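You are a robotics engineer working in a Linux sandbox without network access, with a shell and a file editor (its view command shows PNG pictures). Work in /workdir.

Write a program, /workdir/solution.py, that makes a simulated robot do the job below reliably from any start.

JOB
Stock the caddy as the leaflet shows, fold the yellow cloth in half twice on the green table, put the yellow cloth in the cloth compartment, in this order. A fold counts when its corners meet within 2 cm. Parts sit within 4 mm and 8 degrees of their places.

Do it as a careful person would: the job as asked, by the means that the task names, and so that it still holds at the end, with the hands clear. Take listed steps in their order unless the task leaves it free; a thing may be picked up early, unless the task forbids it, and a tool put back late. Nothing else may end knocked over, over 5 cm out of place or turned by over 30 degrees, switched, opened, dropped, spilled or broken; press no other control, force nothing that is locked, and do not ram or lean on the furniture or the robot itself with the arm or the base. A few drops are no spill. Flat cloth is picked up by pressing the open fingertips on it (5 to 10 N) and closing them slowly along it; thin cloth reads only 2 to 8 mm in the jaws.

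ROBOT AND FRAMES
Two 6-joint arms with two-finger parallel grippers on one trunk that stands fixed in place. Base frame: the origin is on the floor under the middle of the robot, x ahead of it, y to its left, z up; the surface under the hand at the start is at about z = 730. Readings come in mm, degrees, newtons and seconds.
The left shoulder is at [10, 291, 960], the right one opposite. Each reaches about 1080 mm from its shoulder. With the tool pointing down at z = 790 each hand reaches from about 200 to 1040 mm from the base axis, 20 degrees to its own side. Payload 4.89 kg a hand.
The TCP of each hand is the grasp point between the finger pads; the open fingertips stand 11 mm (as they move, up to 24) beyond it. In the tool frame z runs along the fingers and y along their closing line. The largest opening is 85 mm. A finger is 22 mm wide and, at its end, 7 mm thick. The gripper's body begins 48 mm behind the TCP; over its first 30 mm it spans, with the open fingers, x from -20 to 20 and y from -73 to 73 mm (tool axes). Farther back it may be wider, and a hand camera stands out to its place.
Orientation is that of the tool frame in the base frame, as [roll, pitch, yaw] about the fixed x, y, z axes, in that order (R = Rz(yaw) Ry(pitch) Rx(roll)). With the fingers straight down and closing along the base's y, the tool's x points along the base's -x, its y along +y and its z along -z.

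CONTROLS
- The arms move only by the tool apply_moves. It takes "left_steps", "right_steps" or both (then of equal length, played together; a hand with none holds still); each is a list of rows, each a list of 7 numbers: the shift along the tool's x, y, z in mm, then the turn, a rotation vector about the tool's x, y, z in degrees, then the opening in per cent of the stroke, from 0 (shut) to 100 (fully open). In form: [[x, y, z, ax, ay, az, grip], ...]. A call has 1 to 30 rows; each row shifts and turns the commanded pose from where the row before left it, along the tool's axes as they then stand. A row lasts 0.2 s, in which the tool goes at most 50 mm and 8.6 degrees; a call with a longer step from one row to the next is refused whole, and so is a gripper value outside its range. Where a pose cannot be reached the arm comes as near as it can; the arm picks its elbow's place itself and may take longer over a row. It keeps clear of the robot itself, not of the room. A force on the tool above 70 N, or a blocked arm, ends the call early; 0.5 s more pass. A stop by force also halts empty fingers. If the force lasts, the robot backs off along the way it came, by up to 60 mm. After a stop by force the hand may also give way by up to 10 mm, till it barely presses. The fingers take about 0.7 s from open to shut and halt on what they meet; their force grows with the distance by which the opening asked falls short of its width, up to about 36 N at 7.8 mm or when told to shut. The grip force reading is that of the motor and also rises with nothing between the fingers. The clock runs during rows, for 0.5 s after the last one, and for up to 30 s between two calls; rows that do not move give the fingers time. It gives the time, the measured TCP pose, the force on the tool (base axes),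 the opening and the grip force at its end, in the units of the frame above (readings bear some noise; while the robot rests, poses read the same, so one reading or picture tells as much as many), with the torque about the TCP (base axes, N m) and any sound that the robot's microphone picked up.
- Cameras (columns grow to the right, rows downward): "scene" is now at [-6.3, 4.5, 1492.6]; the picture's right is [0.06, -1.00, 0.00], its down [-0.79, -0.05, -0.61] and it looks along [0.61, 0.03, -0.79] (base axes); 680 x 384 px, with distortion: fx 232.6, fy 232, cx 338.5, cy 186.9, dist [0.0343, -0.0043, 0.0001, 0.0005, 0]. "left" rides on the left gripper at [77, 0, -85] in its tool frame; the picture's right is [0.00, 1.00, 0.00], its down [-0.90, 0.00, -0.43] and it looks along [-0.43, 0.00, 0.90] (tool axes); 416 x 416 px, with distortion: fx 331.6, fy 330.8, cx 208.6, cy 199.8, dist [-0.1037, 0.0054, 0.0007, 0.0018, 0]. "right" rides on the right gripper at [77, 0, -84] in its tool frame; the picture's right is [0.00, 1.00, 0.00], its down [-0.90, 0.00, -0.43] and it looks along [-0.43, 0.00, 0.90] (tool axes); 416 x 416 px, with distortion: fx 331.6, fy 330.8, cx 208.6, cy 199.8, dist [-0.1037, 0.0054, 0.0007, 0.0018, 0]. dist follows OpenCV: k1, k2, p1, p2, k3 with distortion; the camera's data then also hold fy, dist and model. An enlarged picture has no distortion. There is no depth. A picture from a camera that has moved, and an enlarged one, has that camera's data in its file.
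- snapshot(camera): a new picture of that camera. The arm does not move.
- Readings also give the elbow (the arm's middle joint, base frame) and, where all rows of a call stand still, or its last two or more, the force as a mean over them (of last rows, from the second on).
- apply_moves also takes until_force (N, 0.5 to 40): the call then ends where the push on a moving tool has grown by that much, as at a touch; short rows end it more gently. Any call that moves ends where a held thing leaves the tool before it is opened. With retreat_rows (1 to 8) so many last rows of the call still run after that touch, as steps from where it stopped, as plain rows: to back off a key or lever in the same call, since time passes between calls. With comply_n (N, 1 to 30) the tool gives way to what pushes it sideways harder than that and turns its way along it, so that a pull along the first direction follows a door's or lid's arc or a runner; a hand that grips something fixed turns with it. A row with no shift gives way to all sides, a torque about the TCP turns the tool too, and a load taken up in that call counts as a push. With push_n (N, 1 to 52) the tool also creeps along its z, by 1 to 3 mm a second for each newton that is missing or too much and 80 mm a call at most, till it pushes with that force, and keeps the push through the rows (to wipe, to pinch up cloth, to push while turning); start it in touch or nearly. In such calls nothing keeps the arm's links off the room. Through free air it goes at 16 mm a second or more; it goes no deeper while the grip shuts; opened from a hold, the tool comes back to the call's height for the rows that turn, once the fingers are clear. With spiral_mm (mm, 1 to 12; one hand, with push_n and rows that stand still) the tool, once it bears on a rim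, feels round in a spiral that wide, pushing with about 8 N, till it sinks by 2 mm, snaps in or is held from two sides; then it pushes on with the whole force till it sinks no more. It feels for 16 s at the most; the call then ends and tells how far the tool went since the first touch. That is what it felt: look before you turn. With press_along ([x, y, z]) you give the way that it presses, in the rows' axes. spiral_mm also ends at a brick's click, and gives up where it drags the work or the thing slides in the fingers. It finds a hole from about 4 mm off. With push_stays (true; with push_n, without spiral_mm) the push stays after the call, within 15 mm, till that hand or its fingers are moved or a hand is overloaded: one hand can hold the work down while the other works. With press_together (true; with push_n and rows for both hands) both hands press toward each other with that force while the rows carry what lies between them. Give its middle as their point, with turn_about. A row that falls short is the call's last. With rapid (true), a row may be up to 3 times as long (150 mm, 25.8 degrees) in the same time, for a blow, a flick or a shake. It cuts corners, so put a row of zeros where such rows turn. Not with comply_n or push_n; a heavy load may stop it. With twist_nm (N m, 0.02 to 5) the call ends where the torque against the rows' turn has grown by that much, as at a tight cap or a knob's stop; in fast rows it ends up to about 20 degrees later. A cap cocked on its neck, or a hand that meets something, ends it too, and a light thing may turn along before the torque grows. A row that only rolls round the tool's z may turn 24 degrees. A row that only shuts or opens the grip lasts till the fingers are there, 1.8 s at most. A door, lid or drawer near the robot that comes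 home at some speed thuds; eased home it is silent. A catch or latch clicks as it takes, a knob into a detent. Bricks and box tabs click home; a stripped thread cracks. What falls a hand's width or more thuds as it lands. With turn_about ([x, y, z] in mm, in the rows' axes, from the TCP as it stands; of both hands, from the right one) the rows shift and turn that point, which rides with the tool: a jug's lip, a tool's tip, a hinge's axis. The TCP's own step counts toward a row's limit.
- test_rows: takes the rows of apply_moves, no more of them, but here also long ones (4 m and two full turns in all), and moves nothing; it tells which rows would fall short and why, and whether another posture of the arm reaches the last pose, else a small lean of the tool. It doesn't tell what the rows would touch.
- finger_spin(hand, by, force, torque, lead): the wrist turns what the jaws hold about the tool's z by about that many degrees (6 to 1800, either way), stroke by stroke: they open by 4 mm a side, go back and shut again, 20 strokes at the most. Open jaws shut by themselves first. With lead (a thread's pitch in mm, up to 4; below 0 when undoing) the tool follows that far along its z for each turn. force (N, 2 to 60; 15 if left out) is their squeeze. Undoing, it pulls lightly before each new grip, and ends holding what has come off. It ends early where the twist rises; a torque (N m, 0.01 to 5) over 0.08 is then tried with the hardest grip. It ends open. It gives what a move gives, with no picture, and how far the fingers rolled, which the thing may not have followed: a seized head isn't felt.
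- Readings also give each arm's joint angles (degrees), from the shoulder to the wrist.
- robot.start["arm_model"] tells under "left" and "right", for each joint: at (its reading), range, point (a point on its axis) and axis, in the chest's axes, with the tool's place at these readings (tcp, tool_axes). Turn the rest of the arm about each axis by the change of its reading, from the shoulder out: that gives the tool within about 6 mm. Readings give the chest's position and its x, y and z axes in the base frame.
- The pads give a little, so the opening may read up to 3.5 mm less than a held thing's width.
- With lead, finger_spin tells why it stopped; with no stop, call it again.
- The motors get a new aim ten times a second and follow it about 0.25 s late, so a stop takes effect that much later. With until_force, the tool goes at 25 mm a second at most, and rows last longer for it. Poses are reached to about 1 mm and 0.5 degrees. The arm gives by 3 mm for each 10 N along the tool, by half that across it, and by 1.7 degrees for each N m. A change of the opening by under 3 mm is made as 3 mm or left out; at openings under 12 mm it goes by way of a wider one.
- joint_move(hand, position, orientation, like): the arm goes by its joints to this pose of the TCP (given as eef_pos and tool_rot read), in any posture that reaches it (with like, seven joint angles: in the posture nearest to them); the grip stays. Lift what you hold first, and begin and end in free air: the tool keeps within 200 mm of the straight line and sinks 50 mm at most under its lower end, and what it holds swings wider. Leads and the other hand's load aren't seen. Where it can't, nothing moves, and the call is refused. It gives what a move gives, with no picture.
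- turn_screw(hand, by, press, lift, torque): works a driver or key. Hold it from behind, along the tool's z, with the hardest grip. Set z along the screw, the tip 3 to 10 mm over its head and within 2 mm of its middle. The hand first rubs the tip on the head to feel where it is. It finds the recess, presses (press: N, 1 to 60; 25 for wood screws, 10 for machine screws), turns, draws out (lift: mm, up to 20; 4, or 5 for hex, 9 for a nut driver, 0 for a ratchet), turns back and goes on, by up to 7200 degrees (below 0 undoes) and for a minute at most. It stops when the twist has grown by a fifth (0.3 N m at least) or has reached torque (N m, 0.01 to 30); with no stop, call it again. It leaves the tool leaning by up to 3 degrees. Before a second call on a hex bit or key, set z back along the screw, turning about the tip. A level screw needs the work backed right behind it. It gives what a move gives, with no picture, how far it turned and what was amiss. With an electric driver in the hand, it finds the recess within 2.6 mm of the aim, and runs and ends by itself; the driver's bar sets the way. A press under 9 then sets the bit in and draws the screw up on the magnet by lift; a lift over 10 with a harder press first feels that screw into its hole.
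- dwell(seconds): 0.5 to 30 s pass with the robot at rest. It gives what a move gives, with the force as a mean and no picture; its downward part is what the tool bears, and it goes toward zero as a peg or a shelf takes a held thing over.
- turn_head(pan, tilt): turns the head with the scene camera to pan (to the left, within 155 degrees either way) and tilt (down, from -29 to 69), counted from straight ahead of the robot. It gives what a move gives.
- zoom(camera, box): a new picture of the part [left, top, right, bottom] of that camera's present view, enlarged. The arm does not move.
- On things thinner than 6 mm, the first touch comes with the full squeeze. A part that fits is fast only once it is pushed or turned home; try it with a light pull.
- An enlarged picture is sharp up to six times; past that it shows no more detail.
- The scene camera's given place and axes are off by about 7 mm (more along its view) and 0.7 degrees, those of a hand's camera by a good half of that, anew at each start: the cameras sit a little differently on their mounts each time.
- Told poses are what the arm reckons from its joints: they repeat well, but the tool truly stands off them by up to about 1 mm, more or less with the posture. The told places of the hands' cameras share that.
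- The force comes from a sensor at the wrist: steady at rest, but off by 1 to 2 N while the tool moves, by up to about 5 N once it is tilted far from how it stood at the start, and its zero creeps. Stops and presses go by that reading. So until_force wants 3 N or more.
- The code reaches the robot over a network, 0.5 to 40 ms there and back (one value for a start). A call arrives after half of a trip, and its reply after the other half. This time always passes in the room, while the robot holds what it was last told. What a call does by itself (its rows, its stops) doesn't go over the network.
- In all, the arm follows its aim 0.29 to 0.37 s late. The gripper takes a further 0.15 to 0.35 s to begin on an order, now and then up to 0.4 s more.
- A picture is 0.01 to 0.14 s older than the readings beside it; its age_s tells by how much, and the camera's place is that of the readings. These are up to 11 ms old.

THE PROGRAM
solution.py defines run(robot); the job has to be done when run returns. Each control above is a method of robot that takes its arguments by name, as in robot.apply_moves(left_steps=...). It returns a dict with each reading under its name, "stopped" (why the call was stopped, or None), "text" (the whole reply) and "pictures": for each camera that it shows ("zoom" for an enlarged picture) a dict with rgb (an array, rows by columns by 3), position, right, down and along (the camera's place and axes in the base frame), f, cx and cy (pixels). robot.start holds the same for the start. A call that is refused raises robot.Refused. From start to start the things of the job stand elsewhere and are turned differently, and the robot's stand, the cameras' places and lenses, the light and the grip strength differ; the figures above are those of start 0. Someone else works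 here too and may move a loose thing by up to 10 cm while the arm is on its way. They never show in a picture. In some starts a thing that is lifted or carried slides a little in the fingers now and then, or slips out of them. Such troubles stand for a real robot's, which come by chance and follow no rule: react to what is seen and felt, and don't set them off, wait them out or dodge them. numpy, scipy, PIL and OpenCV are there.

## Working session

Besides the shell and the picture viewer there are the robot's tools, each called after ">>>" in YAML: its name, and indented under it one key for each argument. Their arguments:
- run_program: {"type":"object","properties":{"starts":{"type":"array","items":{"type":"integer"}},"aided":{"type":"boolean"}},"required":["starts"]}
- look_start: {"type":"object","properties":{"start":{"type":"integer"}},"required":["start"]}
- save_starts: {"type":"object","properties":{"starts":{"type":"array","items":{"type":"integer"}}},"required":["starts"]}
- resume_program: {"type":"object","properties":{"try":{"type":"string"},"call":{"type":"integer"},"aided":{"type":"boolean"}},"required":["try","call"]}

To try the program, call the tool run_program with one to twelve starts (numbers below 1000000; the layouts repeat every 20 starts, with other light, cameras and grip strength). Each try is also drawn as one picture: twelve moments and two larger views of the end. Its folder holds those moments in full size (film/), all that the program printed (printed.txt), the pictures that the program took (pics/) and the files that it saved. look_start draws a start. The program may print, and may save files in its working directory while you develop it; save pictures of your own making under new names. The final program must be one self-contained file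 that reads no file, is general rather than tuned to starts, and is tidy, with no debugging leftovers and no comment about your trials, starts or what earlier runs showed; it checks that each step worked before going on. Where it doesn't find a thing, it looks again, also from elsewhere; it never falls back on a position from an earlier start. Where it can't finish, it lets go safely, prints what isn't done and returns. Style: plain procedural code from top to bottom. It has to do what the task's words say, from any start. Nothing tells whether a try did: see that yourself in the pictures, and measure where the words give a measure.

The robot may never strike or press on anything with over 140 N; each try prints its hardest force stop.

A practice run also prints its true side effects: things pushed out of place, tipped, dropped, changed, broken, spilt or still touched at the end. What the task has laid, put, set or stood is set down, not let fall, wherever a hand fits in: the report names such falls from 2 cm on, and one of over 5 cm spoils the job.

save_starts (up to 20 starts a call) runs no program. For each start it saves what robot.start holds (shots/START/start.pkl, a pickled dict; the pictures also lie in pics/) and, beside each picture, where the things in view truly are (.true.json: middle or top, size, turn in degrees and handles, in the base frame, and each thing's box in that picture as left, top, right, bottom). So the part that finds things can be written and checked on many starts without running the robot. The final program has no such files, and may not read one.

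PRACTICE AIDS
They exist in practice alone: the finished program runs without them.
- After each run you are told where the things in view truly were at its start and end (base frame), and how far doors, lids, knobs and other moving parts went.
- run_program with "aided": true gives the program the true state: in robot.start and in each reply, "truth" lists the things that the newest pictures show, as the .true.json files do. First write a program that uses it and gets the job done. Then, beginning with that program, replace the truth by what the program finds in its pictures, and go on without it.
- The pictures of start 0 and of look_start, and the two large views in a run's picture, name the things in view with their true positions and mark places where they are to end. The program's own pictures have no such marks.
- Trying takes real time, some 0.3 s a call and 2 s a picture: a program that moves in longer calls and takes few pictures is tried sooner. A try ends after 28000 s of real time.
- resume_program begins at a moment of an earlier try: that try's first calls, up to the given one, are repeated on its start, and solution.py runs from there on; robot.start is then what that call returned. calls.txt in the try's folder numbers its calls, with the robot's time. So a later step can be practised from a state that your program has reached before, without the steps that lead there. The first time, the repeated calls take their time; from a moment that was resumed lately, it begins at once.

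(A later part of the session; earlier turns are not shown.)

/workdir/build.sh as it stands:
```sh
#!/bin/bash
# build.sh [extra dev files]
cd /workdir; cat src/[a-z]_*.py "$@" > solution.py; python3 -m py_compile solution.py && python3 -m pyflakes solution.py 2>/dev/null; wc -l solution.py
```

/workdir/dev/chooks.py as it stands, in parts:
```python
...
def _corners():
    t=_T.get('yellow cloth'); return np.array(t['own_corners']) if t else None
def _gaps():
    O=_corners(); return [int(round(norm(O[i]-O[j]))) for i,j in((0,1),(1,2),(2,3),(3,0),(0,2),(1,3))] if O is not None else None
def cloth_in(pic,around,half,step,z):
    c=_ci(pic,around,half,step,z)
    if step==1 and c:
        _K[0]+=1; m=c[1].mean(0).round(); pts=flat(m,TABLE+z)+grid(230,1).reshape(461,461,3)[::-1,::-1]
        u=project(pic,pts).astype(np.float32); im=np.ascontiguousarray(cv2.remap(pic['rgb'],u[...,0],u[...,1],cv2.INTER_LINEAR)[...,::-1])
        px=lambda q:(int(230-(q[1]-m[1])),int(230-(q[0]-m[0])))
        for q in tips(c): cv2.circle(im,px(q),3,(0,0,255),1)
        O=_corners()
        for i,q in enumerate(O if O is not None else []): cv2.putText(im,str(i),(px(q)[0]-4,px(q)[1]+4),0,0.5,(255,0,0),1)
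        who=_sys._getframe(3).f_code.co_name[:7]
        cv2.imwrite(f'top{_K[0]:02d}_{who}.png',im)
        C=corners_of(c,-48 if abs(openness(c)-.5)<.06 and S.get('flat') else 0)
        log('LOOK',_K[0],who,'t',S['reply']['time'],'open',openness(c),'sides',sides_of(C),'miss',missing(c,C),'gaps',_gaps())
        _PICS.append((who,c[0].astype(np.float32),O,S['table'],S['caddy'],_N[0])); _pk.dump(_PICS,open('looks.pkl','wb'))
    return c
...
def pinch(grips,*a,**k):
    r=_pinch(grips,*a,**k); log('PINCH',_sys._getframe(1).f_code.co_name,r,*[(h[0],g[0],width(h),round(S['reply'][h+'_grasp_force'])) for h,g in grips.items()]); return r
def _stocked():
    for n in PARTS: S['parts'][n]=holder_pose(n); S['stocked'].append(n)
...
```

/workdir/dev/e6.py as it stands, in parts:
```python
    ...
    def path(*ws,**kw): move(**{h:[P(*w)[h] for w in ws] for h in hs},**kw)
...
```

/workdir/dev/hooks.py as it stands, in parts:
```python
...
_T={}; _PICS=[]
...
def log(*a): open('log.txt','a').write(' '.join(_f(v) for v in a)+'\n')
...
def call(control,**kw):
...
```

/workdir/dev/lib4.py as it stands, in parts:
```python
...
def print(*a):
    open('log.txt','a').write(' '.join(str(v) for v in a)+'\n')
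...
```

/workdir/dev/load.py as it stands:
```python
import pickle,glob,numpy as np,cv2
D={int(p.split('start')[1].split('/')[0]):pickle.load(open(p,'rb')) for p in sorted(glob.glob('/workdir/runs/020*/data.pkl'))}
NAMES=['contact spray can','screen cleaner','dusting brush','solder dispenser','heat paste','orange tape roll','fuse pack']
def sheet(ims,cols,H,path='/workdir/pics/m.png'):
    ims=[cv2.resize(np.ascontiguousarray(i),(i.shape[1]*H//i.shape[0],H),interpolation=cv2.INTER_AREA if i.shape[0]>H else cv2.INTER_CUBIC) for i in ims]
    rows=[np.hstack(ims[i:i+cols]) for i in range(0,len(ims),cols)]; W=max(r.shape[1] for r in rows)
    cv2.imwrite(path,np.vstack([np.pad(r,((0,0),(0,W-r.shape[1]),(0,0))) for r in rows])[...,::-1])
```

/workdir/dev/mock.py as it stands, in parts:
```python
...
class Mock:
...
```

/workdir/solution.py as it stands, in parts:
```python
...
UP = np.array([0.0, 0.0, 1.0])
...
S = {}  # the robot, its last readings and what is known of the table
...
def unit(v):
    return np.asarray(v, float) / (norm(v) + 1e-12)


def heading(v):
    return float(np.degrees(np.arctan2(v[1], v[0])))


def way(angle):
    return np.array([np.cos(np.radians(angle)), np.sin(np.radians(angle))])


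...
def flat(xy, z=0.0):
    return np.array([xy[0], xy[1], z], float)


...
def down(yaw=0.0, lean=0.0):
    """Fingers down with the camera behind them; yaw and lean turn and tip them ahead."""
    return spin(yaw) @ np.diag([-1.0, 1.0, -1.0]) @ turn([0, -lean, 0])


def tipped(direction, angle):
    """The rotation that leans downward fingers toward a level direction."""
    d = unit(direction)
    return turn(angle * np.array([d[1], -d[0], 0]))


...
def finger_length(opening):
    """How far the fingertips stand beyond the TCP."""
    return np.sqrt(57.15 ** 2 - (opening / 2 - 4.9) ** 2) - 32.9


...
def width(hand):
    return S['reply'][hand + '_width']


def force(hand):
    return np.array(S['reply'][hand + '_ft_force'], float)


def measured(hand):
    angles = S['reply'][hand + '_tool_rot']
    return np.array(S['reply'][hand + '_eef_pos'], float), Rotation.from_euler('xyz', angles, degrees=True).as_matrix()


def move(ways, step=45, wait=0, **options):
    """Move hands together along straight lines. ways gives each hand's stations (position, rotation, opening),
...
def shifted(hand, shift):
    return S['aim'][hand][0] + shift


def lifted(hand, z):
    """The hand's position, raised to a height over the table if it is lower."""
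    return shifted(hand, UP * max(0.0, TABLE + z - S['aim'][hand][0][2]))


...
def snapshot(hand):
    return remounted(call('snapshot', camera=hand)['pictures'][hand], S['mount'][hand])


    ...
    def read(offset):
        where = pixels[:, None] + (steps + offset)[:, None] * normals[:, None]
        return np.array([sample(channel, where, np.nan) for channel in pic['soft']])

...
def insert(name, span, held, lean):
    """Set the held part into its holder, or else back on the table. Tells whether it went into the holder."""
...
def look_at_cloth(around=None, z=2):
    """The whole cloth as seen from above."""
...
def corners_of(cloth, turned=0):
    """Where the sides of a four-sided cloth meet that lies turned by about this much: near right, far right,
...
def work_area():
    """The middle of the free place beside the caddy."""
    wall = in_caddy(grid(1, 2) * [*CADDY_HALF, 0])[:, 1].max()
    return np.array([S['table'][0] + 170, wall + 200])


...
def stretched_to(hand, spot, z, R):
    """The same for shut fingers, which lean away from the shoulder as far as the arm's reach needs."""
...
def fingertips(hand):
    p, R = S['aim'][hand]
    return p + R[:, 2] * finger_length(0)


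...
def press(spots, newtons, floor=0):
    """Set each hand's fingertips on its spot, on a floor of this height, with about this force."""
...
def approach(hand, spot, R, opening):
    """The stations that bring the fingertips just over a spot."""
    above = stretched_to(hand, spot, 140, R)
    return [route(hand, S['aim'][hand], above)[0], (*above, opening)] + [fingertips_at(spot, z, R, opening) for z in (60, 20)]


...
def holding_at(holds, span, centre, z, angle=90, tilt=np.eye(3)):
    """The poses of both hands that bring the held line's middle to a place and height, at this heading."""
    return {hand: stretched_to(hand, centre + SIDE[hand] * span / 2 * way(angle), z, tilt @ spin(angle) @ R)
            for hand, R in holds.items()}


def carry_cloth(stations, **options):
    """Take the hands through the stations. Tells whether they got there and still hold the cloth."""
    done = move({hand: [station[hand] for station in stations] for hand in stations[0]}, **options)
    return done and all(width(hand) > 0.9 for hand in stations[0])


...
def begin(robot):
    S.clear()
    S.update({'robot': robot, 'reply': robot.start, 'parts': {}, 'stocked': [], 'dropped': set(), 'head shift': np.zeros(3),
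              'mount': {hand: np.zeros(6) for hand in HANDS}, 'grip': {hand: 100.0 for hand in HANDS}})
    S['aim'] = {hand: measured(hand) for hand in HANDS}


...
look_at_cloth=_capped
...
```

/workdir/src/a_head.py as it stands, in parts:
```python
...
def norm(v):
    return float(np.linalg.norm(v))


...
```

```bash
cd /workdir; sed -n '293,430p' dev/f_cloth_025.py; grep -H "^FLAT\|^FOLD\|^STOW" runs/025_*/log.txt | cut -c6-100
```

```text
def stretch_edge(grips, yaws, direction, neat):
    """Hang the cloth from an edge, draw that taut and lay the cloth down. Gives the places where it was held."""
    left, right = (grips[hand][0] + grips[hand][2] for hand in HANDS)
    span, centre, angle = norm(left - right), (left + right) / 2, heading(left - right)
    start, end = lay_ends(direction)
    ahead, length = np.array([direction, 0.0]), 215 if neat else 250
    lift = [holding_at(yaws, span - 3, centre + share * (start - centre), z, angle + share * (90 - angle))
            for share, z in ((0, 110), (0.5, 230), (1, length + 25))]
    if not (pinch(grips, 44) if neat else pinch(grips, 38, pace=40)) or not carry_cloth(lift, wait=1):
        let_go(HANDS)
        return []
    move({hand: [(shifted(hand, [0, SIDE[hand] * max(8, 160 - span / 2), 0]),)] for hand in HANDS}, step=4, until_force=3)
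    left, right = (p + R[:, 2] * finger_length(0) for p, R in map(measured, HANDS))
    span = norm(left - right) - 4
    path = [(start + 28 * ahead, length - 8), (start + 85 * ahead, length - 45)]
    path += [(end - 35 * ahead, 36), (end - 20 * ahead, 32)] if neat else [(end - 30 * ahead, 22), (end, 8)]
    if carry_cloth([holding_at(yaws, span, spot, z) for spot, z in path], step=30) and neat:
        spots = {hand: end - 34 * ahead + [0, SIDE[hand] * span / 2] for hand in HANDS}
        leans = {hand: pinch_lean(hand, spots[hand] + 30 * ahead, yaws[hand] + 90, 66) or 0 for hand in HANDS}
        move({hand: [fingertips_at(spots[hand], 6, down(yaws[hand] + 90, leans[hand])), (None, None, 13)] for hand in HANDS},
             step=12, wait=1)
        press(spots, 4)
        slide_fingers({hand: 44 * ahead for hand in HANDS}, 13, 66, 80)
    else:
        let_go(HANDS)
    return [end + [10 * direction, SIDE[hand] * 135] for hand in HANDS]


def iron(cloth, corner):
    """Wipe a corner flat: one finger stays on the cloth while the other slides out over the corner."""
    inward = unit(cloth[1].mean(0) - corner)
    depth = np.clip(240 - norm(cloth[1].mean(0) - corner), 45, 60)
    spot, options = corner + depth * inward, []
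    for hand in HANDS:
        for yaw in heading(inward) + np.array([90, -90]):
            leans = [pinch_lean(hand, q, yaw, opening) for q, opening in ((spot, 0), (spot - 36 * inward, 72))]
            if None not in leans:
                options.append((max(map(abs, leans)) + 15 * (hand == 'right'), hand, yaw, max(leans, key=abs)))
    if options:
        _, hand, yaw, lean = min(options)
        if hand == 'right':
            go('left', shifted('left', [-60, 200, 0]))
        if hover({hand: (spot, down(yaw, lean), None)}, 0):
            press({hand: spot}, 6)
            slide_fingers({hand: -36 * inward}, 0, 72, 70, 8)


def flaws(cloth):
    """For each corner of a cloth that lies nearly flat: how far it is from lying right. Under 1 is flat."""
    corners = corners_of(cloth)
    short = np.maximum(0, CLOTH - 4 - sides_of(corners))
    return np.array([flaw(cloth, corner) for corner in corners]) + (short + np.roll(short, 1)) / 30


def spread(cloth):
    """Work the cloth until it lies flat, and give it as it then lies."""
    used, strokes = [], np.zeros(4)
    for attempt in range(30):
        faults = flaws(cloth)
        if openness(cloth) > 0.93 and faults.max() < 1:
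            return cloth
        worst = np.argmax(faults - strokes)
        if openness(cloth) > 0.82 and sides_of(corners_of(cloth)).min() > 222 and strokes[worst] < 2 and strokes.sum() < 5:
            iron(cloth, corners_of(cloth)[worst])
            strokes[worst] += 1
        else:
            plan = best_edge(cloth, used)
            used, strokes = stretch_edge(*plan) if plan else drag_out(cloth, used), np.zeros(4)
        cloth = look_at_cloth(work_area())
    raise RuntimeError("the yellow cloth didn't come to lie flat")


# ---------------------------------------------------------------- folding the cloth and putting it away

def lay_doubled(yaws, span, start, ahead, length, travel, floor=0):
    """Lay the cloth that hangs from the fingers down along a direction, and draw the fingers off its crease."""
    path = [(0, length - 3, 0), (0.28, length - 22, 0), (0.78, 38, 24), (1, 12, 40)]
    stations = [holding_at(yaws, span, start + share * travel * ahead, floor + z, 90, tipped(-ahead, lean))
                for share, z, lean in path]
    if not carry_cloth(stations, step=18, wait=1):
        return let_go(yaws)
    back = flat(ahead) * (150 - length)
    move({hand: [(shifted(hand, UP * 4), None, 14), (None,), (None,), (shifted(hand, back + UP * 24),),
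                 (shifted(hand, back + UP * 120),)] for hand in yaws}, step=20)


def first_fold(cloth):
    """Lift the flat cloth by its middle line and lay it down doubled, with the crease toward the robot."""
    corners = corners_of(cloth)
    ends = (corners[2] + corners[3]) / 2, (corners[0] + corners[1]) / 2
    centre, along = np.mean(ends, 0), unit(ends[0] - ends[1])
    angle, grips = heading(along), {}
    line = cloth[1][abs((cloth[1] - centre) @ way(angle + 90)) < 1.5] @ along - centre @ along
    for hand, reach in zip(HANDS, (line.max() - 16, line.min() + 16)):
        spot = centre + reach * along
        grips[hand] = (spot, down(angle - 180, pinch_lean(hand, spot, angle - 180, 44) or 0), (0, 0))
    yaws, span, near = {hand: -180 for hand in HANDS}, np.ptp(line) - 32, S['table'][0]
    start = np.array([np.clip(740, near + 215, near + 320), work_area()[1]])
    if pinch(grips, 44) and carry_cloth([holding_at(yaws, span, centre, 150, angle), holding_at(yaws, span, start, 140)], wait=2):
        lay_doubled(yaws, span, start, way(180), 114, 159)
    else:
        let_go(HANDS)


def second_fold(strip):
    """Lift the doubled cloth midway between its corners and lay it down with the new crease to the left."""
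    corners = corners_of(strip)
    angle = heading(corners[2] - corners[1])
    spot = (corners[1] + corners[2]) / 2 + 58 * way(angle + 90)
    yaws, start = {'left': -90}, np.array([S['table'][0] + 170, work_area()[1] - 80])
    if pinch({'left': (spot, down(angle - 90), (0, 0))}, 64, 8, 5) and \
            carry_cloth([holding_at(yaws, 0, spot, 130, angle), holding_at(yaws, 0, start, 125)], step=30, wait=2):
        lay_doubled(yaws, 0, start, way(90), 98, 143)
    else:
        let_go(['left'])


def put_away(quarter):
    """Take the folded cloth by its last crease and lay it in the compartment."""
    corners = corners_of(quarter)
    angle = heading(corners[2] + corners[3] - corners[0] - corners[1])
    crease, outward = (corners[2] + corners[3]) / 2, way(angle)
    grip = (crease - 14 * outward, tipped(-outward, 5) @ down(angle - 90), -26 * outward)
    yaws, start = {'left': -90}, in_caddy(COMPARTMENT)[:2] - [0, 88]
    lift = [holding_at(yaws, 0, crease - back * outward, z, angle) for back, z in ((55, 70), (110, 165))]
    if pinch({'left': grip}, 60, 8, 5) and carry_cloth(lift + [holding_at(yaws, 0, start, 165)], step=25, wait=2):
        lay_doubled(yaws, 0, start, way(90), 108, 130, CADDY_FLOOR)
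    else:
        let_go(['left'])
025_start0/log.txt:FLAT 312.6 (273 267 270 275 381 386) [0.27 0.94 0.40 0.54]
025_start0/log.txt:FOLD1 347.2 (12 268 12 276 277 266)
025_start0/log.txt:FOLD2 372.5 (34 12 10 32 42 9)
025_start0/log.txt:STOW 392.0 (13 46 12 30 42 34) [[22.4 -8.9 1.00] [35.4 -11.9 1.00] [28.4 33.
025_start11/log.txt:FLAT 171.9 (272 271 268 270 384 381) [0.51 0.29 0.81 0.84]
025_start11/log.txt:FOLD1 207.7 (272 2 272 2 274 270)
025_start11/log.txt:FOLD2 234.5 (17 18 26 14 27 9)
025_start11/log.txt:STOW 253.3 (54 19 31 22 53 34) [[42.4 0.60 0.00] [16.4 47.6 0.00] [2.4 35.6
025_start18/log.txt:FLAT 244.2 (272 272 276 273 384 389) [0.29 0.30 0.13 0.89]
025_start18/log.txt:FOLD1 274.0 (274 4 278 4 278 274)
025_start18/log.txt:FOLD2 303.4 (25 5 9 14 22 11)
025_start18/log.txt:STOW 324.6 (15 22 33 13 22 26) [[57.8 -64.8 4.0] [53.8 -78.8 1.00] [65.8 -7
025_start2/log.txt:FLAT 497.4 (271 269 273 274 385 384) [0.84 0.36 0.74 0.36]
025_start2/log.txt:FOLD1 532.3 (2 272 2 275 274 273)
025_start2/log.txt:FOLD2 560.2 (10 13 11 10 15 15)
025_start2/log.txt:STOW 579.6 (21 23 28 68 42 47) [[34.3 16.6 1.00] [28.3 -3.4 1.00] [11.3 -18.
025_start5/log.txt:FLAT 179.7 (270 271 273 272 391 376) [0.44 0.32 0.82 0.36]
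025_start5/log.txt:FOLD1 210.9 (274 8 272 10 281 265)
025_start5/log.txt:FOLD2 241.6 (16 9 14 7 17 13)
025_start5/log.txt:STOW 261.4 (36 11 52 17 35 51) [[44.8 -11.2 1.00] [36.8 -46.2 2.0] [47.8 -46
025_start9/log.txt:FLAT 254.3 (271 267 267 273 382 380) [0.32 0.97 0.41 0.70]
025_start9/log.txt:FOLD1 284.8 (275 7 276 10 281 270)
025_start9/log.txt:FOLD2 310.6 (23 5 6 18 21 8)
025_start9/log.txt:STOW 330.5 (17 14 38 23 28 29) [[72.0 -54.7 1.00] [72.0 -68.7 11.0] [75.0 -8
```

```bash
cd /workdir; cp src/f_cloth.py dev/f_cloth_031.py; grep -n "FOLD1" -B6 runs/025_start5/log.txt | cut -c1-170; grep -n "fit_mount\|table_bounds\|find_leaflet" runs/025_start5/log.txt | cut -c1-200; sed -n '/snapshot/p' runs/025_start5/calls.txt | tail -5 | cut -c1-120; cat dev/ed.py; cat dev/tcl.py
```

```text
101-#82 199.4 appl carry_cloth:1224 (l [740.3 372.8 894.2] F [-0.30 0.30 0.40] w 2.4 gf 6) (r [739.4 133.7 893.7] F [0.00 -0.50 -0.70] w 2.4 gf 3)
102-#83 203.2 appl carry_cloth:1224 (l [565.6 372.6 761.7] F [-0.70 -2.1 1.40] w 2.0 gf 6) (r [565.6 132.7 761.1] F [1.8 -2.4 0.70] w 2.4 gf 3)
103-#84 206.1 appl lay_doubled:1403 (l [528.8 372.9 881.3] F [-0.80 -2.6 0.80] w 14.0 gf 0) (r [529.6 133.1 881.2] F [1.20 -2.3 0.20] w 14.4 gf 0)
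104-#85 210.9 appl look_down:1067 (l [699.0 254.3 1120.4] F [-0.20 0.90 -0.70] w 85.2 gf 0) (r [600.1 -76.6 990.5] F [0.30 -0.20 -0.50] w 85.2 gf 0)
105-#86 None snap snapshot:304
106-LOOK 8 run t 210.9 open 0.50 sides [136.0 278.1 130.1 271.0] flaws [4.8 4.7 4.9 4.9] gaps (274 8 272 10 281 265)
107:FOLD1 210.9 (274 8 272 10 281 265)
11:    fit_mount -> ([0.84 1.43 2.3 0.10 0.14 -0.41] [702.7 -41.2 -0.06] 556)
19:    fit_mount -> ([2.3 -1.7 1.6 -0.34 -0.29 -0.11] [703.2 -39.8 0.03] 605)
24:    table_bounds -> (502.2 -439.8 704.2)
25:    find_leaflet -> (0.94 ([931.2 36.2 730.0] 7.5))
71 161.6 s snapshot
77 179.7 s snapshot
86 211.0 s snapshot
95 241.6 s snapshot
102 261.4 s snapshot
import re
class Ed:
    def __init__(s,f='/workdir/src/f_cloth.py'): s.f=f; s.s=open(f).read()
    def sub(s,name,new):
        m=re.search(r'^def '+name+r'\(.*?(?=^def |^# ----|^@cache|\Z)',s.s,re.S|re.M); assert m,name
        s.s=s.s[:m.start()]+(new.strip('\n')+'\n\n\n' if new else '')+s.s[m.end():]
    def rep(s,a,b):
        assert s.s.count(a)==1,(s.s.count(a),a); s.s=s.s.replace(a,b)
    def save(s): open(s.f,'w').write(re.sub(r'\n{4,}','\n\n\n',s.s).rstrip('\n')+'\n')
import sys,glob,json,cv2,numpy as np,time,os
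sys.path.insert(0,'/workdir/dev'); from mock import *
from load import sheet
G={}; exec(''.join(open(f).read() for f in sorted(glob.glob('/workdir/src/*.py'))),G); globals().update(G)
def world(s):
    m=Mock(s,[]); begin(m); T={t['name']:t for t in m.T}; c=T['grey caddy']['centre']
    S['caddy']=np.array([c[0],c[1],0.]); S['table']=(c[0]-195,c[1]-394,c[1]+730); S['leaflet']=(np.array([c[0]+194,c[1]+100,730.]),0)
    for n in PARTS: S['parts'][n]=holder_pose(n)
    return m
def load(p):
    c={k:np.array(v) if isinstance(v,list) else v for k,v in json.load(open(p[:-3]+'json')).items()}; c['rgb']=cv2.imread(p)[...,::-1].copy(); return c
if __name__=='__main__':
  for s in (0,1,3,4,13,11):
    world(s); used=[]
    for p in sorted(glob.glob(f'/workdir/runs/009_start{s}/pics/*left.png'))[1:9]:
        pic=load(p); t0=time.time(); c=cloth_in(pic,work_area(),330,1,2)
        if not c: continue
        plan=best_edge(c,used)
        used=stretch_edge(*plan) if plan else drag_out(c,used)
        C=corners_of(c); print(s,round(openness(c),2),sides_of(C).round(),flaws(c).round(1),bool(plan),plan and plan[-1],len(used),round(time.time()-t0,1))
        for q in C: iron(c,q)
    first_fold(c); second_fold(c); put_away(c)
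```

```bash
cd /workdir; cat > dev/x.py <<'E'

def _resume(robot):
    begin(robot); call('snapshot',camera='left')
    S.update(caddy=np.array([703.2,-39.8,0.03]),table=(502.2,-439.8,704.2),leaflet=(np.array([931.2,36.2,730.0]),7.5),mount={'left':np.array([0.84,1.43,2.3,0.10,0.14,-0.41]),'right':np.array([2.3,-1.7,1.6,-0.34,-0.29,-0.11])}); _stocked(); log('NOTE',_tm.strftime('%X')); S['flat']=False
def T(tag,h='left'):
    O=_corners(); p,R=measured(h); f=p+R[:,2]*finger_length(width(h))
    log('T',tag.ljust(8),'t',S['reply']['time'],'tip',(f-[0,0,730]).round().astype(int),'w',width(h),'F',force(h),'M',np.array(S['reply'][h+'_ft_torque']),'|',*['(%4d %4d %3d)'%(c[0],c[1],c[2]-730) for c in O],'max',max(_gaps()),'open',_T['yellow cloth']['lies_open'])
_SN=[0]
def P(tag,cam='left'):
    _SN[0]+=1; im=call('snapshot',camera=cam)['pictures'][cam]['rgb'][...,::-1].copy(); cv2.putText(im,tag,(4,16),0,.6,(255,255,255),2); cv2.imwrite(f'x{_SN[0]:02d}.png',im)
def slide_fingers(shifts, first, last, rise, pace=6, ease=2):
    openings = [*np.linspace(first, max(last, 12), int(abs(last - first) / pace) + 1)[1:], last, last, last]
    ways = {}
    for hand, shift in shifts.items():
        p, R = S['aim'][hand]; shift=np.append(shift,0)[:3]
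        ways[hand] = [(p + shift * (opening - first) / (last - first) + UP * np.interp(opening, (12, 24), (ease, 0)) -
                       0.85 * (finger_length(opening) - finger_length(first)) * R[:, 2], R, opening) for opening in openings]
        ways[hand].append((ways[hand][-1][0] + UP * rise,))
    move(ways)
def fold2_one(strip,off=58,opening=64,N=8):
    c=corners_of(strip); angle=heading(c[2]-c[1]); spot=(c[1]+c[2])/2+off*way(angle+90)
    start=np.array([S['table'][0]+170,work_area()[1]-80]); holds={'left':down(-90)}; ahead=way(270)
    pinch({'left':(spot,down(angle-90),(0,0))},opening,N,5); T('pinch2')
    carry_cloth([holding_at(holds,0,spot,130,angle),holding_at(holds,0,start,125)],step=30,wait=2); T('hang2')
    L=98; path=[(0,L-3,0),(0.28,L-22,0),(0.78,38,24),(1,12,40)]
    carry_cloth([holding_at(holds,0,start-s*143*ahead,z,90,tipped(ahead,l)) for s,z,l in path],step=18,wait=1); T('laid2')
    back=flat(-ahead)*52
    move({'left':[(shifted('left',UP*4),None,14),(None,),(None,),(shifted('left',back+UP*24),),(shifted('left',back+UP*120),)]},step=20); T('free2')
def plow(edge,inward,opening,out,roll,N,steps=False,yaw=None):
    spot=edge+(opening/2-out)*inward; yaw=heading(inward)-90 if yaw is None else yaw
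    R=tipped(inward,roll)@down(yaw)
    move({'left':approach('left',spot,R,opening)},wait=1)
    press({'left':spot},N,(opening/2+8)*np.sin(np.radians(roll))); T('pressed')
    d=flat(inward)-UP*np.sin(np.radians(roll))
    if steps:
        P('pressed')
        for a,b in ((opening,opening-14),(opening-14,opening-28)):
            slide_fingers({'left':d*(a-b)/2},a,b,0); T('part'); P('part')
        opening-=28
    slide_fingers({'left':d*opening/2},opening,0,0,ease=1); T('shut'); P('shut')
def lay_held(end,ahead,L,floor=0):
    """the held edge ends at end; the cloth lies ahead of it"""
    holds={'left':down(-90)}; a=heading(ahead); f=fingertips('left')[:2]; R=S['aim']['left'][1]
    carry_cloth([{'left':stretched_to('left',f+s*ahead,z,down(heading(R[:,1])-90))} for s,z in((0,12),(35,70),(95,L+45))]+[holding_at(holds,0,end+(L+25)*ahead,L+45,a)],step=25,wait=2); T('hang'); P('hang')
    carry_cloth([holding_at(holds,0,end+b*ahead,z+floor,a) for b,z in((L+22,L+2),(L-8,L-14),(40,45),(0,10))],step=18,wait=1); T('laid'); P('laid')
def release():
    move({'left':[(shifted('left',UP*2),None,18),(None,),(None,),(None,),(lifted('left',110),)]},step=15); T('free'); P('free')
def hem_edge(q,inset):
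    c=corners_of(q); along=unit(c[1]-c[0]); inward=way(heading(along)+90)
    far=(q[0]@along).max(); near=q[0][abs(q[0]@along-(far-inset))<25]
    return (far-inset)*along+(near@inward).min()*inward,inward
E
cat > dev/x1.py <<'E'
def run(robot):
    _resume(robot); W=work_area()
    strip=cloth_in(snapshot('left'),W,330,1,4); T('strip')
    fold2_one(strip); q=look_at_cloth(W,8)
    e,inward=hem_edge(q,35); log('NOTE edge',e,inward)
    plow(e,inward,44,8,6,9,True)
    lay_held(W+[0,-45],way(90),105); release(); q=look_at_cloth(W,8); log('NOTE',_tm.strftime('%X'))
E
cat > xs.sh <<'E'
#!/bin/bash
# xs.sh RUN : log + montage
cd /workdir; d=$(ls -d runs/$1_* | head -1); grep "^T \|^NOTE\|^LOOK\|STOP\|^PINCH" $d/log.txt | cut -c1-230; cat $d/printed.txt | tail -5
python3 - $d <<'P'
import sys,glob,cv2,numpy as np
fs=sorted(glob.glob(sys.argv[1]+'/x*.png'))+sorted(glob.glob(sys.argv[1]+'/top*.png'))
ims=[cv2.resize(cv2.imread(f)[110:350,110:350] if 'top' in f else cv2.imread(f),(330,330),interpolation=cv2.INTER_AREA) for f in fs]; C=5
rows=[np.hstack(ims[i:i+C]) for i in range(0,len(ims),C)]; W=max(r.shape[1] for r in rows)
cv2.imwrite('pics/m.png',np.vstack([np.pad(r,((0,0),(0,W-r.shape[1]),(0,0))) for r in rows]))
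P
E
chmod +x xs.sh; ./build.sh dev/hooks.py dev/chooks.py dev/x.py dev/x1.py
cat > dev/tx.py <<'E'
# dry-run of the built solution.py on the mock with canned pictures
import sys; sys.path.insert(0,'/workdir/dev'); from mock import *
os.makedirs('/tmp/mock',exist_ok=True); os.chdir('/tmp/mock'); open('log.txt','w'); G={}; exec(open('/workdir/solution.py').read(),G)
m=Mock(5,[f'/workdir/runs/025_start5/pics/{k}_left.png' for k in sys.argv[1].split(',')]); m.r['truth']=m.T
G['run'](m); print(''.join(l[:150]+'\n' for l in open('log.txt') if l.startswith(('T ','NOTE','LOOK'))))
E
ls runs/025_start5/pics | tail -8; python3 dev/tx.py 086,086,095
```

```text
1714 solution.py
098_left.json
098_left.png
110_left.json
110_left.png
121_left.json
121_left.png
129_left.json
129_left.pngTraceback (most recent call last):
  File "/workdir/dev/tx.py", line 5, in <module>
    G['run'](m); print(''.join(l[:150]+'\n' for l in open('log.txt') if l.startswith(('T ','NOTE','LOOK'))))
    ~~~~~~~~^^^
  File "<string>", line 1709, in run
  File "<string>", line 1659, in _resume
  File "<string>", line 1595, in call
  File "<string>", line 206, in call
  File "/workdir/dev/mock.py", line 20, in snapshot
    p=s.pics[min(s.n,len(s.pics)-1)]; s.n+=camera=='left'; c={k:np.array(v) if isinstance(v,list) else v for k,v in json.load(open(p[:-3]+'json')).items()}; c['rgb']=cv2.imread(p)[...,::-1].copy()
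                                                                                                                              ~~~~^^^^^^^^^^^^^^^
FileNotFoundError: [Errno 2] No such file or directory: '/workdir/runs/025_start5/pics/086_left.json'
```

```bash
cd /workdir; python3 dev/tx.py 110,110,121
```

```text
Traceback (most recent call last):
  File "/workdir/dev/tx.py", line 5, in <module>
    G['run'](m); print(''.join(l[:150]+'\n' for l in open('log.txt') if l.startswith(('T ','NOTE','LOOK'))))
    ~~~~~~~~^^^
  File "<string>", line 1710, in run
  File "<string>", line 1644, in cloth_in
ValueError: call stack is not deep enough
```

```bash
cd /workdir; sed -i "s/who=_sys._getframe(3).f_code.co_name\[:7\]/who=(_sys._getframe(2).f_back or _sys._getframe(2)).f_code.co_name[:7].strip('<>')/" dev/chooks.py; ./build.sh dev/hooks.py dev/chooks.py dev/x.py dev/x1.py; python3 dev/tx.py 110,110,121
```

```text
1714 solution.py
NOTE 18:26:34

LOOK 1 module t 0.00 open 0.50 sides [134.4 271.9 136.3 272.5] miss [1.16 -2.3 -2.6 0.40] gaps (72 133 161 60 196 77)

T strip    t 0.00 tip [628 192 298] w 85.2 F [0.00 0.00 0.00] M [0.00 0.00 0.00] | ( 654  287   1) ( 688  223   0) ( 808  166   1) ( 713  296   3) max
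T pinch2   t 8.2 tip [645 253 13] w 2 F [0.00 0.00 0.00] M [0.00 0.00 0.00] | ( 654  287   1) ( 688  223   0) ( 808  166   1) ( 713  296   3) max 196 
T hang2    t 10.5 tip [672 173 125] w 2 F [0.00 0.00 0.00] M [0.00 0.00 0.00] | ( 654  287   1) ( 688  223   0) ( 808  166   1) ( 713  296   3) max 19
T laid2    t 14.0 tip [672 316 12] w 2 F [0.00 0.00 0.00] M [0.00 0.00 0.00] | ( 654  287   1) ( 688  223   0) ( 808  166   1) ( 713  296   3) max 196
T free2    t 16.7 tip [672 368 132] w 14.0 F [0.00 0.00 0.00] M [0.00 0.00 0.00] | ( 654  287   1) ( 688  223   0) ( 808  166   1) ( 713  296   3) max
LOOK 2 module t 19.0 open 0.24 sides [131.9 146.8 131.6 128.6] miss [3.2 4.9 4.8 4.1] gaps (72 133 161 60 196 77)

NOTE edge [703.9 199.8] [0.02 1.00]

T pressed  t 23.7 tip [704 214 1] w 44.0 F [0.00 0.00 8.7] M [0.00 0.00 0.00] | ( 654  287   1) ( 688  223   0) ( 808  166   1) ( 713  296   3) max 19
T part     t 25.4 tip [704 221 0] w 30.0 F [0.00 0.00 6.5] M [0.00 0.00 0.00] | ( 654  287   1) ( 688  223   0) ( 808  166   1) ( 713  296   3) max 19
T part     t 27.1 tip [704 228 0] w 16.0 F [0.00 0.00 2.6] M [0.00 0.00 0.00] | ( 654  287   1) ( 688  223   0) ( 808  166   1) ( 713  296   3) max 19
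T shut     t 28.8 tip [705 236 0] w 2 F [0.00 0.00 2.5] M [0.00 0.00 0.00] | ( 654  287   1) ( 688  223   0) ( 808  166   1) ( 713  296   3) max 196 o
T hang     t 31.7 tip [672 338 150] w 2 F [0.00 0.00 0.00] M [0.00 0.00 0.00] | ( 654  287   1) ( 688  223   0) ( 808  166   1) ( 713  296   3) max 19
T laid     t 35.0 tip [672 208 10] w 2 F [0.00 0.00 0.00] M [0.00 0.00 0.00] | ( 654  287   1) ( 688  223   0) ( 808  166   1) ( 713  296   3) max 196
T free     t 37.3 tip [672 208 86] w 18.0 F [0.00 0.00 0.00] M [0.00 0.00 0.00] | ( 654  287   1) ( 688  223   0) ( 808  166   1) ( 713  296   3) max 
LOOK 3 module t 39.6 open 0.24 sides [131.9 146.8 131.6 128.6] miss [3.2 4.9 4.8 4.1] gaps (72 133 161 60 196 77)

NOTE 18:26:35
```

>>> resume_program:
  try: "025_start5"
  call: 86
  aided: true

```text
start 5: the program ran to its end; ended at 267 s after 30 calls; force stops 0; side effects: none; picture: runs/032_start5/film.png
truly, at the start (base frame, mm): contact spray can middle [603.0, -238.0, 778.0], turned -55.0 degrees; screen cleaner middle [935.0, -224.0, 775.0], turned 111.0 degrees; dusting brush middle [939.0, -348.0, 768.0], turned -150.0 degrees; solder dispenser middle [886.0, -276.0, 761.0], turned -124.0 degrees; heat paste middle [729.0, -316.0, 749.0], turned -25.0 degrees; orange tape roll middle [640.0, -322.0, 739.0], turned 114.0 degrees; fuse pack middle [712.0, -202.0, 745.0], turned -67.0 degrees; yellow cloth middle [738.0, 242.0, 749.0], its own corners [[654.0, 287.0, 731.0], [688.0, 223.0, 730.0], [808.0, 166.0, 731.0], [713.0, 296.0, 733.0]], 22% lying open; green table top [848.0, 127.0, 730.0], turned -90.0 degrees; cloth compartment top [769.0, -40.0, 736.0], turned -90.0 degrees; grey caddy middle [703.0, -40.0, 744.0], turned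 -90.0 degrees
truly, at the end (base frame, mm): contact spray can middle [603.0, -238.0, 778.0], turned -55.0 degrees; screen cleaner middle [935.0, -224.0, 775.0], turned 111.0 degrees; dusting brush middle [939.0, -348.0, 768.0], turned -150.0 degrees; solder dispenser middle [886.0, -276.0, 761.0], turned -124.0 degrees; heat paste middle [729.0, -316.0, 749.0], turned -25.0 degrees; orange tape roll middle [640.0, -322.0, 739.0], turned 114.0 degrees; fuse pack middle [712.0, -202.0, 745.0], turned -67.0 degrees; yellow cloth middle [640.0, 247.0, 740.0], its own corners [[686.0, 201.0, 731.0], [694.0, 187.0, 745.0], [707.0, 192.0, 741.0], [688.0, 195.0, 734.0]], 24% lying open; green table top [848.0, 127.0, 730.0], turned -90.0 degrees; cloth compartment top [769.0, -40.0, 736.0], turned -90.0 degrees; grey caddy middle [703.0, -40.0, 744.0], turned -90.0 degrees
```

```bash
cd /workdir; ./xs.sh 032
```

```text
NOTE 18:33:40
LOOK 1 _run_co t 211.0 open 0.50 sides [134.4 271.9 136.4 272.6] miss [1.25 -2.3 -2.6 0.43] gaps (274 8 272 10 281 265)
T strip    t 211.0 tip [697 254 381] w 85.2 F [-0.20 1.10 -0.90] M [-0.15 0.00 0.03] | ( 700  395   6) ( 703  121   1) ( 705  114   5) ( 703  386   4) max 281 open 0.50
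PINCH fold2_one True (l [645.3 252.8] 2.8 5)
T pinch2   t 227.4 tip [645 253 8] w 2.8 F [-0.70 1.10 -0.70] M [-0.14 -0.12 0.00] | ( 699  382   6) ( 704  144   1) ( 710  146   3) ( 704  359   5) max 238 open 0.42
T hang2    t 230.1 tip [672 173 125] w 2.8 F [-0.50 0.70 0.10] M [-0.08 -0.06 0.01] | ( 722  217   1) ( 728  174  13) ( 742  162  20) ( 727  196  19) max 62 open 0.10
T laid2    t 233.8 tip [672 317 12] w 2.8 F [-0.20 -2.0 1.7] M [0.47 -0.05 -0.04] | ( 725  217   1) ( 728  210  15) ( 741  212  14) ( 726  213   4) max 21 open 0.22
T free2    t 236.7 tip [672 369 132] w 13.6 F [-0.10 -1.6 1.10] M [0.37 -0.01 -0.06] | ( 725  217   1) ( 728  210  15) ( 741  213  14) ( 726  213   4) max 21 open 0.23
LOOK 2 module t 240.0 open 0.22 sides [156.8 144.0 81.5 154.1] miss [20.0 7.2 1.06 1.7] gaps (16 13 18 5 21 12)
NOTE edge [706.7 198.5] [0.03 1.00]
T pressed  t 248.6 tip [707 212 2] w 45.2 F [-2.3 -0.70 9.1] M [-0.34 -0.03 0.00] | ( 725  217   1) ( 728  210  13) ( 741  213  13) ( 726  213   2) max 20 open 0.23
T part     t 250.6 tip [708 217 2] w 29.6 F [0.00 -4.8 8.8] M [-0.32 0.01 0.03] | ( 726  217   1) ( 729  208  11) ( 743  211  11) ( 727  212   2) max 21 open 0.23
T part     t 252.5 tip [708 225 1] w 14.4 F [-0.70 -2.2 7.3] M [0.03 -0.05 0.02] | ( 720  228   0) ( 728  216  16) ( 741  217  15) ( 726  219   4) max 28 open 0.22
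T shut     t 254.4 tip [709 234 2] w 3.6 F [-0.10 -1.40 7.9] M [-0.10 -0.07 0.02] | ( 715  232   0) ( 732  228  22) ( 745  241  21) ( 728  232   6) max 38 open 0.20
T hang     t 257.5 tip [672 339 150] w 3.6 F [0.60 0.00 -0.10] M [0.02 0.09 0.00] | ( 682  337 141) ( 695  336 170) ( 710  346 166) ( 691  339 154) max 39 open 0.12
T laid     t 261.1 tip [672 209 10] w 3.6 F [-0.20 1.00 0.30] M [-0.11 -0.04 0.00] | ( 682  207   1) ( 695  206  30) ( 710  216  26) ( 691  209  14) max 39 open 0.22
T free     t 263.6 tip [673 210 87] w 17.6 F [-0.30 -0.20 -0.10] M [0.04 -0.05 0.00] | ( 686  201   1) ( 694  187  15) ( 707  192  11) ( 688  195   4) max 25 open 0.24
LOOK 3 module t 266.9 open 0.23 sides [116.0 136.2 137.7 135.4] miss [6.9 -5.1 7.5 7.0] gaps (21 14 20 7 25 15)
NOTE 18:36:17
```

View /workdir/pics/m.png

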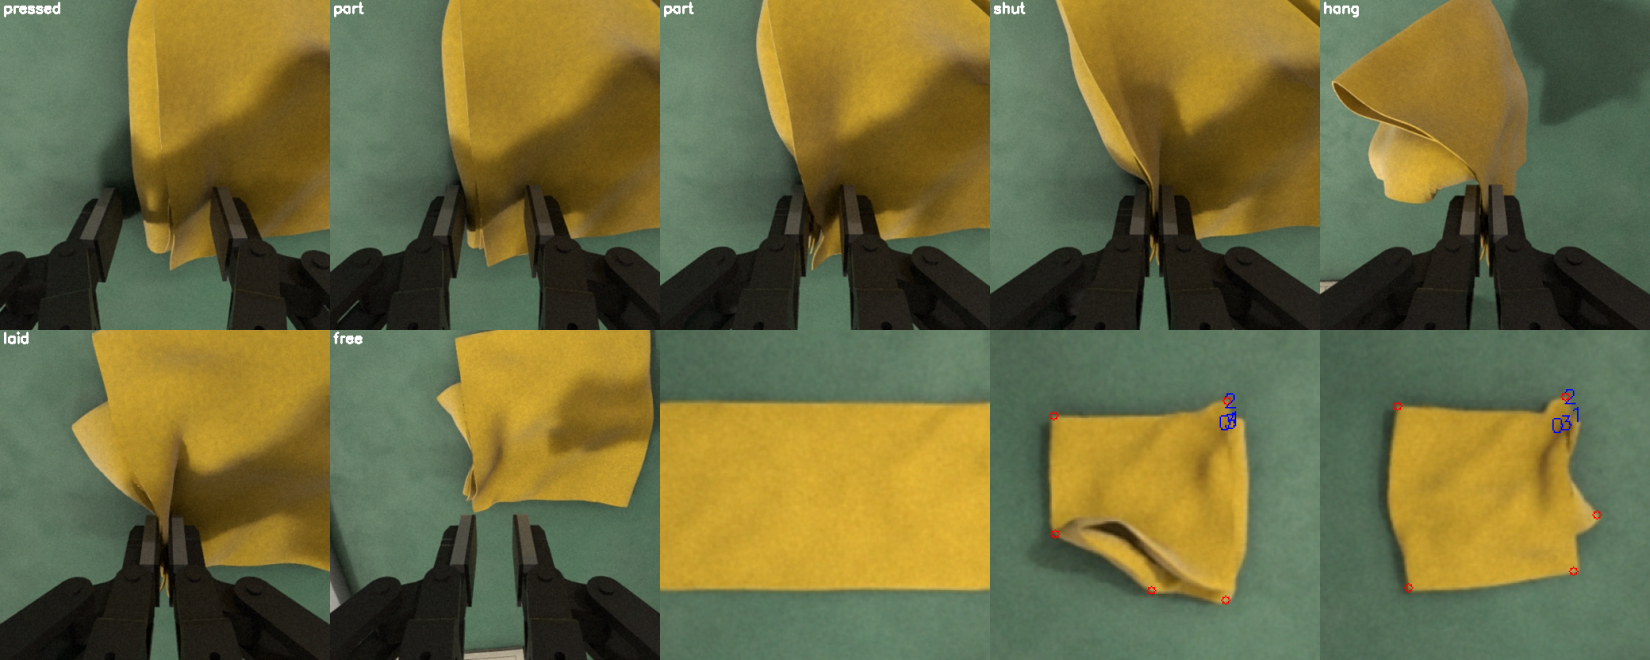

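```bash
cd /workdir; cat >> dev/x.py <<'E'
def _variant(n):
    import os
    try:
        f='/tmp/variant_%s'%_KEY; k=int(open(f).read()) if os.path.exists(f) else 0; open(f,'w').write(str(k+1))
    except Exception as e: k=os.urandom(1)[0]
    log('NOTE variant',k); return k%n
E
cat > dev/x1.py <<'E'
_KEY='a'
def run(robot):
    _resume(robot); W=work_area()
    strip=cloth_in(snapshot('left'),W,330,1,4); T('strip')
    v=[(66,64,20),(66,38,20),(66,64,12),(66,50,28)][_variant(4)]; log('NOTE',v)
    fold2_one(strip,*v); q=look_at_cloth(W,8)
E
./build.sh dev/hooks.py dev/chooks.py dev/x.py dev/x1.py
```

```text
1719 solution.py
```

>>> resume_program:
  try: "025_start5"
  call: 86
  aided: true

```text
start 5: the program ran to its end; ended at 235 s after 11 calls; force stops 0; side effects: none; picture: runs/033_start5/film.png
truly, at the start (base frame, mm): contact spray can middle [603.0, -238.0, 778.0], turned -55.0 degrees; screen cleaner middle [935.0, -224.0, 775.0], turned 111.0 degrees; dusting brush middle [939.0, -348.0, 768.0], turned -150.0 degrees; solder dispenser middle [886.0, -276.0, 761.0], turned -124.0 degrees; heat paste middle [729.0, -316.0, 749.0], turned -25.0 degrees; orange tape roll middle [640.0, -322.0, 739.0], turned 114.0 degrees; fuse pack middle [712.0, -202.0, 745.0], turned -67.0 degrees; yellow cloth middle [738.0, 242.0, 749.0], its own corners [[654.0, 287.0, 731.0], [688.0, 223.0, 730.0], [808.0, 166.0, 731.0], [713.0, 296.0, 733.0]], 22% lying open; green table top [848.0, 127.0, 730.0], turned -90.0 degrees; cloth compartment top [769.0, -40.0, 736.0], turned -90.0 degrees; grey caddy middle [703.0, -40.0, 744.0], turned -90.0 degrees
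truly, at the end (base frame, mm): contact spray can middle [603.0, -238.0, 778.0], turned -55.0 degrees; screen cleaner middle [935.0, -224.0, 775.0], turned 111.0 degrees; dusting brush middle [939.0, -348.0, 768.0], turned -150.0 degrees; solder dispenser middle [886.0, -276.0, 761.0], turned -124.0 degrees; heat paste middle [729.0, -316.0, 749.0], turned -25.0 degrees; orange tape roll middle [640.0, -322.0, 739.0], turned 114.0 degrees; fuse pack middle [712.0, -202.0, 745.0], turned -67.0 degrees; yellow cloth middle [675.0, 270.0, 736.0], its own corners [[731.0, 203.0, 731.0], [742.0, 214.0, 731.0], [749.0, 213.0, 738.0], [738.0, 214.0, 731.0]], 26% lying open; green table top [848.0, 127.0, 730.0], turned -90.0 degrees; cloth compartment top [769.0, -40.0, 736.0], turned -90.0 degrees; grey caddy middle [703.0, -40.0, 744.0], turned -90.0 degrees
```

>>> resume_program:
  try: "025_start5"
  call: 86
  aided: true

```text
start 5: the program ran to its end; ended at 241 s after 11 calls; force stops 0; side effects: none; picture: runs/034_start5/film.png
truly, at the start (base frame, mm): contact spray can middle [603.0, -238.0, 778.0], turned -55.0 degrees; screen cleaner middle [935.0, -224.0, 775.0], turned 111.0 degrees; dusting brush middle [939.0, -348.0, 768.0], turned -150.0 degrees; solder dispenser middle [886.0, -276.0, 761.0], turned -124.0 degrees; heat paste middle [729.0, -316.0, 749.0], turned -25.0 degrees; orange tape roll middle [640.0, -322.0, 739.0], turned 114.0 degrees; fuse pack middle [712.0, -202.0, 745.0], turned -67.0 degrees; yellow cloth middle [738.0, 242.0, 749.0], its own corners [[654.0, 287.0, 731.0], [688.0, 223.0, 730.0], [808.0, 166.0, 731.0], [713.0, 296.0, 733.0]], 22% lying open; green table top [848.0, 127.0, 730.0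], turned -90.0 degrees; cloth compartment top [769.0, -40.0, 736.0], turned -90.0 degrees; grey caddy middle [703.0, -40.0, 744.0], turned -90.0 degrees
truly, at the end (base frame, mm): contact spray can middle [603.0, -238.0, 778.0], turned -55.0 degrees; screen cleaner middle [935.0, -224.0, 775.0], turned 111.0 degrees; dusting brush middle [939.0, -348.0, 768.0], turned -150.0 degrees; solder dispenser middle [886.0, -276.0, 761.0], turned -124.0 degrees; heat paste middle [729.0, -316.0, 749.0], turned -25.0 degrees; orange tape roll middle [640.0, -322.0, 739.0], turned 114.0 degrees; fuse pack middle [712.0, -202.0, 745.0], turned -67.0 degrees; yellow cloth middle [665.0, 243.0, 743.0], its own corners [[599.0, 305.0, 736.0], [668.0, 122.0, 731.0], [751.0, 204.0, 732.0], [706.0, 258.0, 739.0]], 29% lying open; green table top [848.0, 127.0, 730.0], turned -90.0 degrees; cloth compartment top [769.0, -40.0, 736.0], turned -90.0 degrees; grey caddy middle [703.0, -40.0, 744.0], turned -90.0 degrees
```

```bash
cd /workdir; ./xs.sh 034; ./xs.sh 033
```

```text
NOTE 18:49:21
LOOK 1 _run_co t 211.0 open 0.50 sides [134.5 272.1 136.3 272.5] miss [1.11 -2.3 -2.8 0.41] gaps (274 8 272 10 281 265)
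T strip    t 211.0 tip [697 254 380] w 85.2 F [-0.20 1.10 -0.90] M [-0.15 0.00 0.03] | ( 700  395   6) ( 703  121   1) ( 705  114   5) ( 703  386   4) max 281 open 0.50
NOTE variant 1
NOTE (66 38 20)
PINCH fold2_one True (l [637.4 252.9] 1.6 28)
T pinch2   t 228.3 tip [637 252 2] w 1.6 F [-0.20 0.50 -0.10] M [-0.06 -0.04 -0.01] | ( 699  390   6) ( 703  123   1) ( 719  138   1) ( 701  374   5) max 267 open 0.46
T hang2    t 231.0 tip [672 173 124] w 1.6 F [-0.10 1.00 -0.20] M [-0.11 0.00 -0.01] | ( 606  302   7) ( 692  111   1) ( 746  173   3) ( 714  241  16) max 210 open 0.27
T laid2    t 234.7 tip [672 316 12] w 1.6 F [-0.30 -1.7 1.10] M [0.39 -0.07 -0.03] | ( 599  305   6) ( 668  122   3) ( 751  204   3) ( 705  258   7) max 196 open 0.29
T free2    t 237.6 tip [672 367 131] w 13.6 F [-0.30 -1.20 0.30] M [0.25 -0.05 -0.03] | ( 599  305   6) ( 668  122   1) ( 751  204   2) ( 706  258   9) max 196 open 0.29
LOOK 2 module t 241.1 open 0.28 sides [135.8 156.3 197.2 149.0] miss [-1.29 -13.1 63.5 -13.4] gaps (196 117 71 117 183 141)
NOTE 18:47:37
LOOK 1 _run_co t 211.0 open 0.50 sides [134.5 272.1 136.3 272.5] miss [1.11 -2.3 -2.8 0.41] gaps (274 8 272 10 281 265)
T strip    t 211.0 tip [697 254 380] w 85.2 F [-0.20 1.10 -0.90] M [-0.15 0.00 0.03] | ( 700  395   6) ( 703  121   1) ( 705  114   5) ( 703  386   4) max 281 open 0.50
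NOTE variant 0
NOTE (66 64 20)
PINCH fold2_one True (l [637.4 252.9] 10.4 26)
T pinch2   t 222.7 tip [638 253 1] w 10.4 F [0.70 0.40 1.30] M [-0.06 0.01 0.00] | ( 701  373   7) ( 705  143   1) ( 708  142   4) ( 703  363   5) max 231 open 0.41
T hang2    t 225.4 tip [672 174 125] w 10.4 F [-0.30 0.60 0.00] M [-0.07 -0.05 0.00] | ( 726  207   1) ( 735  155  17) ( 739  137  21) ( 733  196  17) max 74 open 0.09
T laid2    t 229.1 tip [672 316 13] w 2.8 F [0.00 -2.2 1.40] M [0.45 -0.02 -0.05] | ( 731  203   1) ( 742  214   1) ( 749  214   8) ( 738  214   1) max 22 open 0.25
T free2    t 232.0 tip [672 368 132] w 13.6 F [-0.30 -1.5 0.70] M [0.32 -0.06 -0.03] | ( 731  203   1) ( 742  214   1) ( 749  213   8) ( 738  214   1) max 22 open 0.26
LOOK 2 module t 235.3 open 0.25 sides [139.3 142.3 131.7 135.2] miss [6.8 4.6 1.6 1.8] gaps (16 10 13 13 22 4)
```

View /workdir/pics/m.png

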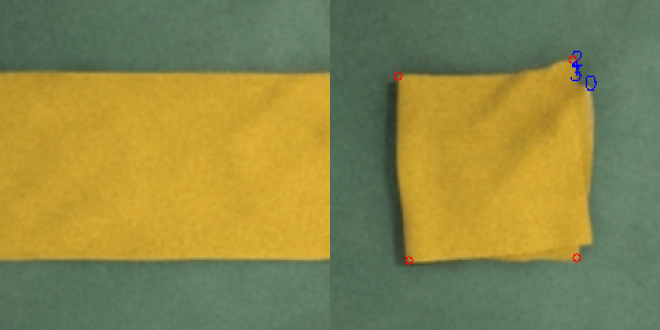

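```bash
cd /workdir; cat > dev/x1.py <<'E'
_KEY='b'
def run(robot):
    _resume(robot); W=work_area()
    strip=cloth_in(snapshot('left'),W,330,1,4); T('strip')
    inset,opening=[(50,50),(28,50)][_variant(2)]; log('NOTE',inset,opening)
    c=corners_of(strip); e,inward=hem_edge(strip,inset); goal=c[2]-inset*unit(c[2]-c[3])
    plow(e,inward,opening,8,3,10)
    f=fingertips('left')[:2]; R=down(heading(inward)-90); D=norm(goal-f)-26; u=unit(goal-f)
    carry_cloth([{'left':stretched_to('left',f+s*D*u,z,R)} for s,z in((0,12),(0.2,55),(0.45,85))],step=20); T('half'); P('half')
    carry_cloth([{'left':stretched_to('left',f+s*D*u,z,R)} for s,z in((0.7,65),(0.9,30))],step=20); T('near'); P('near')
    carry_cloth([{'left':stretched_to('left',f+D*u,8,R)}],step=12,wait=1); T('laid'); P('laid')
    move({'left':[(None,None,18),(None,),(None,),(shifted('left',flat(u)*22+UP*10),),(shifted('left',flat(u)*30+UP*80),)]},step=12); T('free'); P('free')
    q=look_at_cloth(W+[0,60],8)
E
./build.sh dev/hooks.py dev/chooks.py dev/x.py dev/x1.py; python3 dev/tx.py 110,110,121 | cut -c1-70; rm -f /tmp/variant_b
```

```text
1726 solution.py
NOTE 18:51:57

LOOK 1 module t 0.00 open 0.50 sides [134.4 271.9 136.3 272.5] miss [1

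T strip    t 0.00 tip [628 192 298] w 85.2 F [0.00 0.00 0.00] M [0.00 
NOTE variant 0

NOTE 50 50

T pressed  t 4.5 tip [655 131 1] w 50.0 F [0.00 0.00 10.3] M [0.00 0.0
T shut     t 7.4 tip [656 156 0] w 2 F [0.00 0.00 2.5] M [0.00 0.00 0.
T half     t 9.3 tip [655 249 85] w 2 F [0.00 0.00 0.00] M [0.00 0.00 
T near     t 11.0 tip [654 342 30] w 2 F [0.00 0.00 0.00] M [0.00 0.00
T laid     t 12.3 tip [654 363 8] w 2 F [0.00 0.00 0.00] M [0.00 0.00 
T free     t 15.2 tip [654 393 88] w 18.0 F [0.00 0.00 0.00] M [0.00 0
LOOK 2 module t 17.7 open 0.24 sides [131.9 146.8 131.6 128.6] miss [3
```

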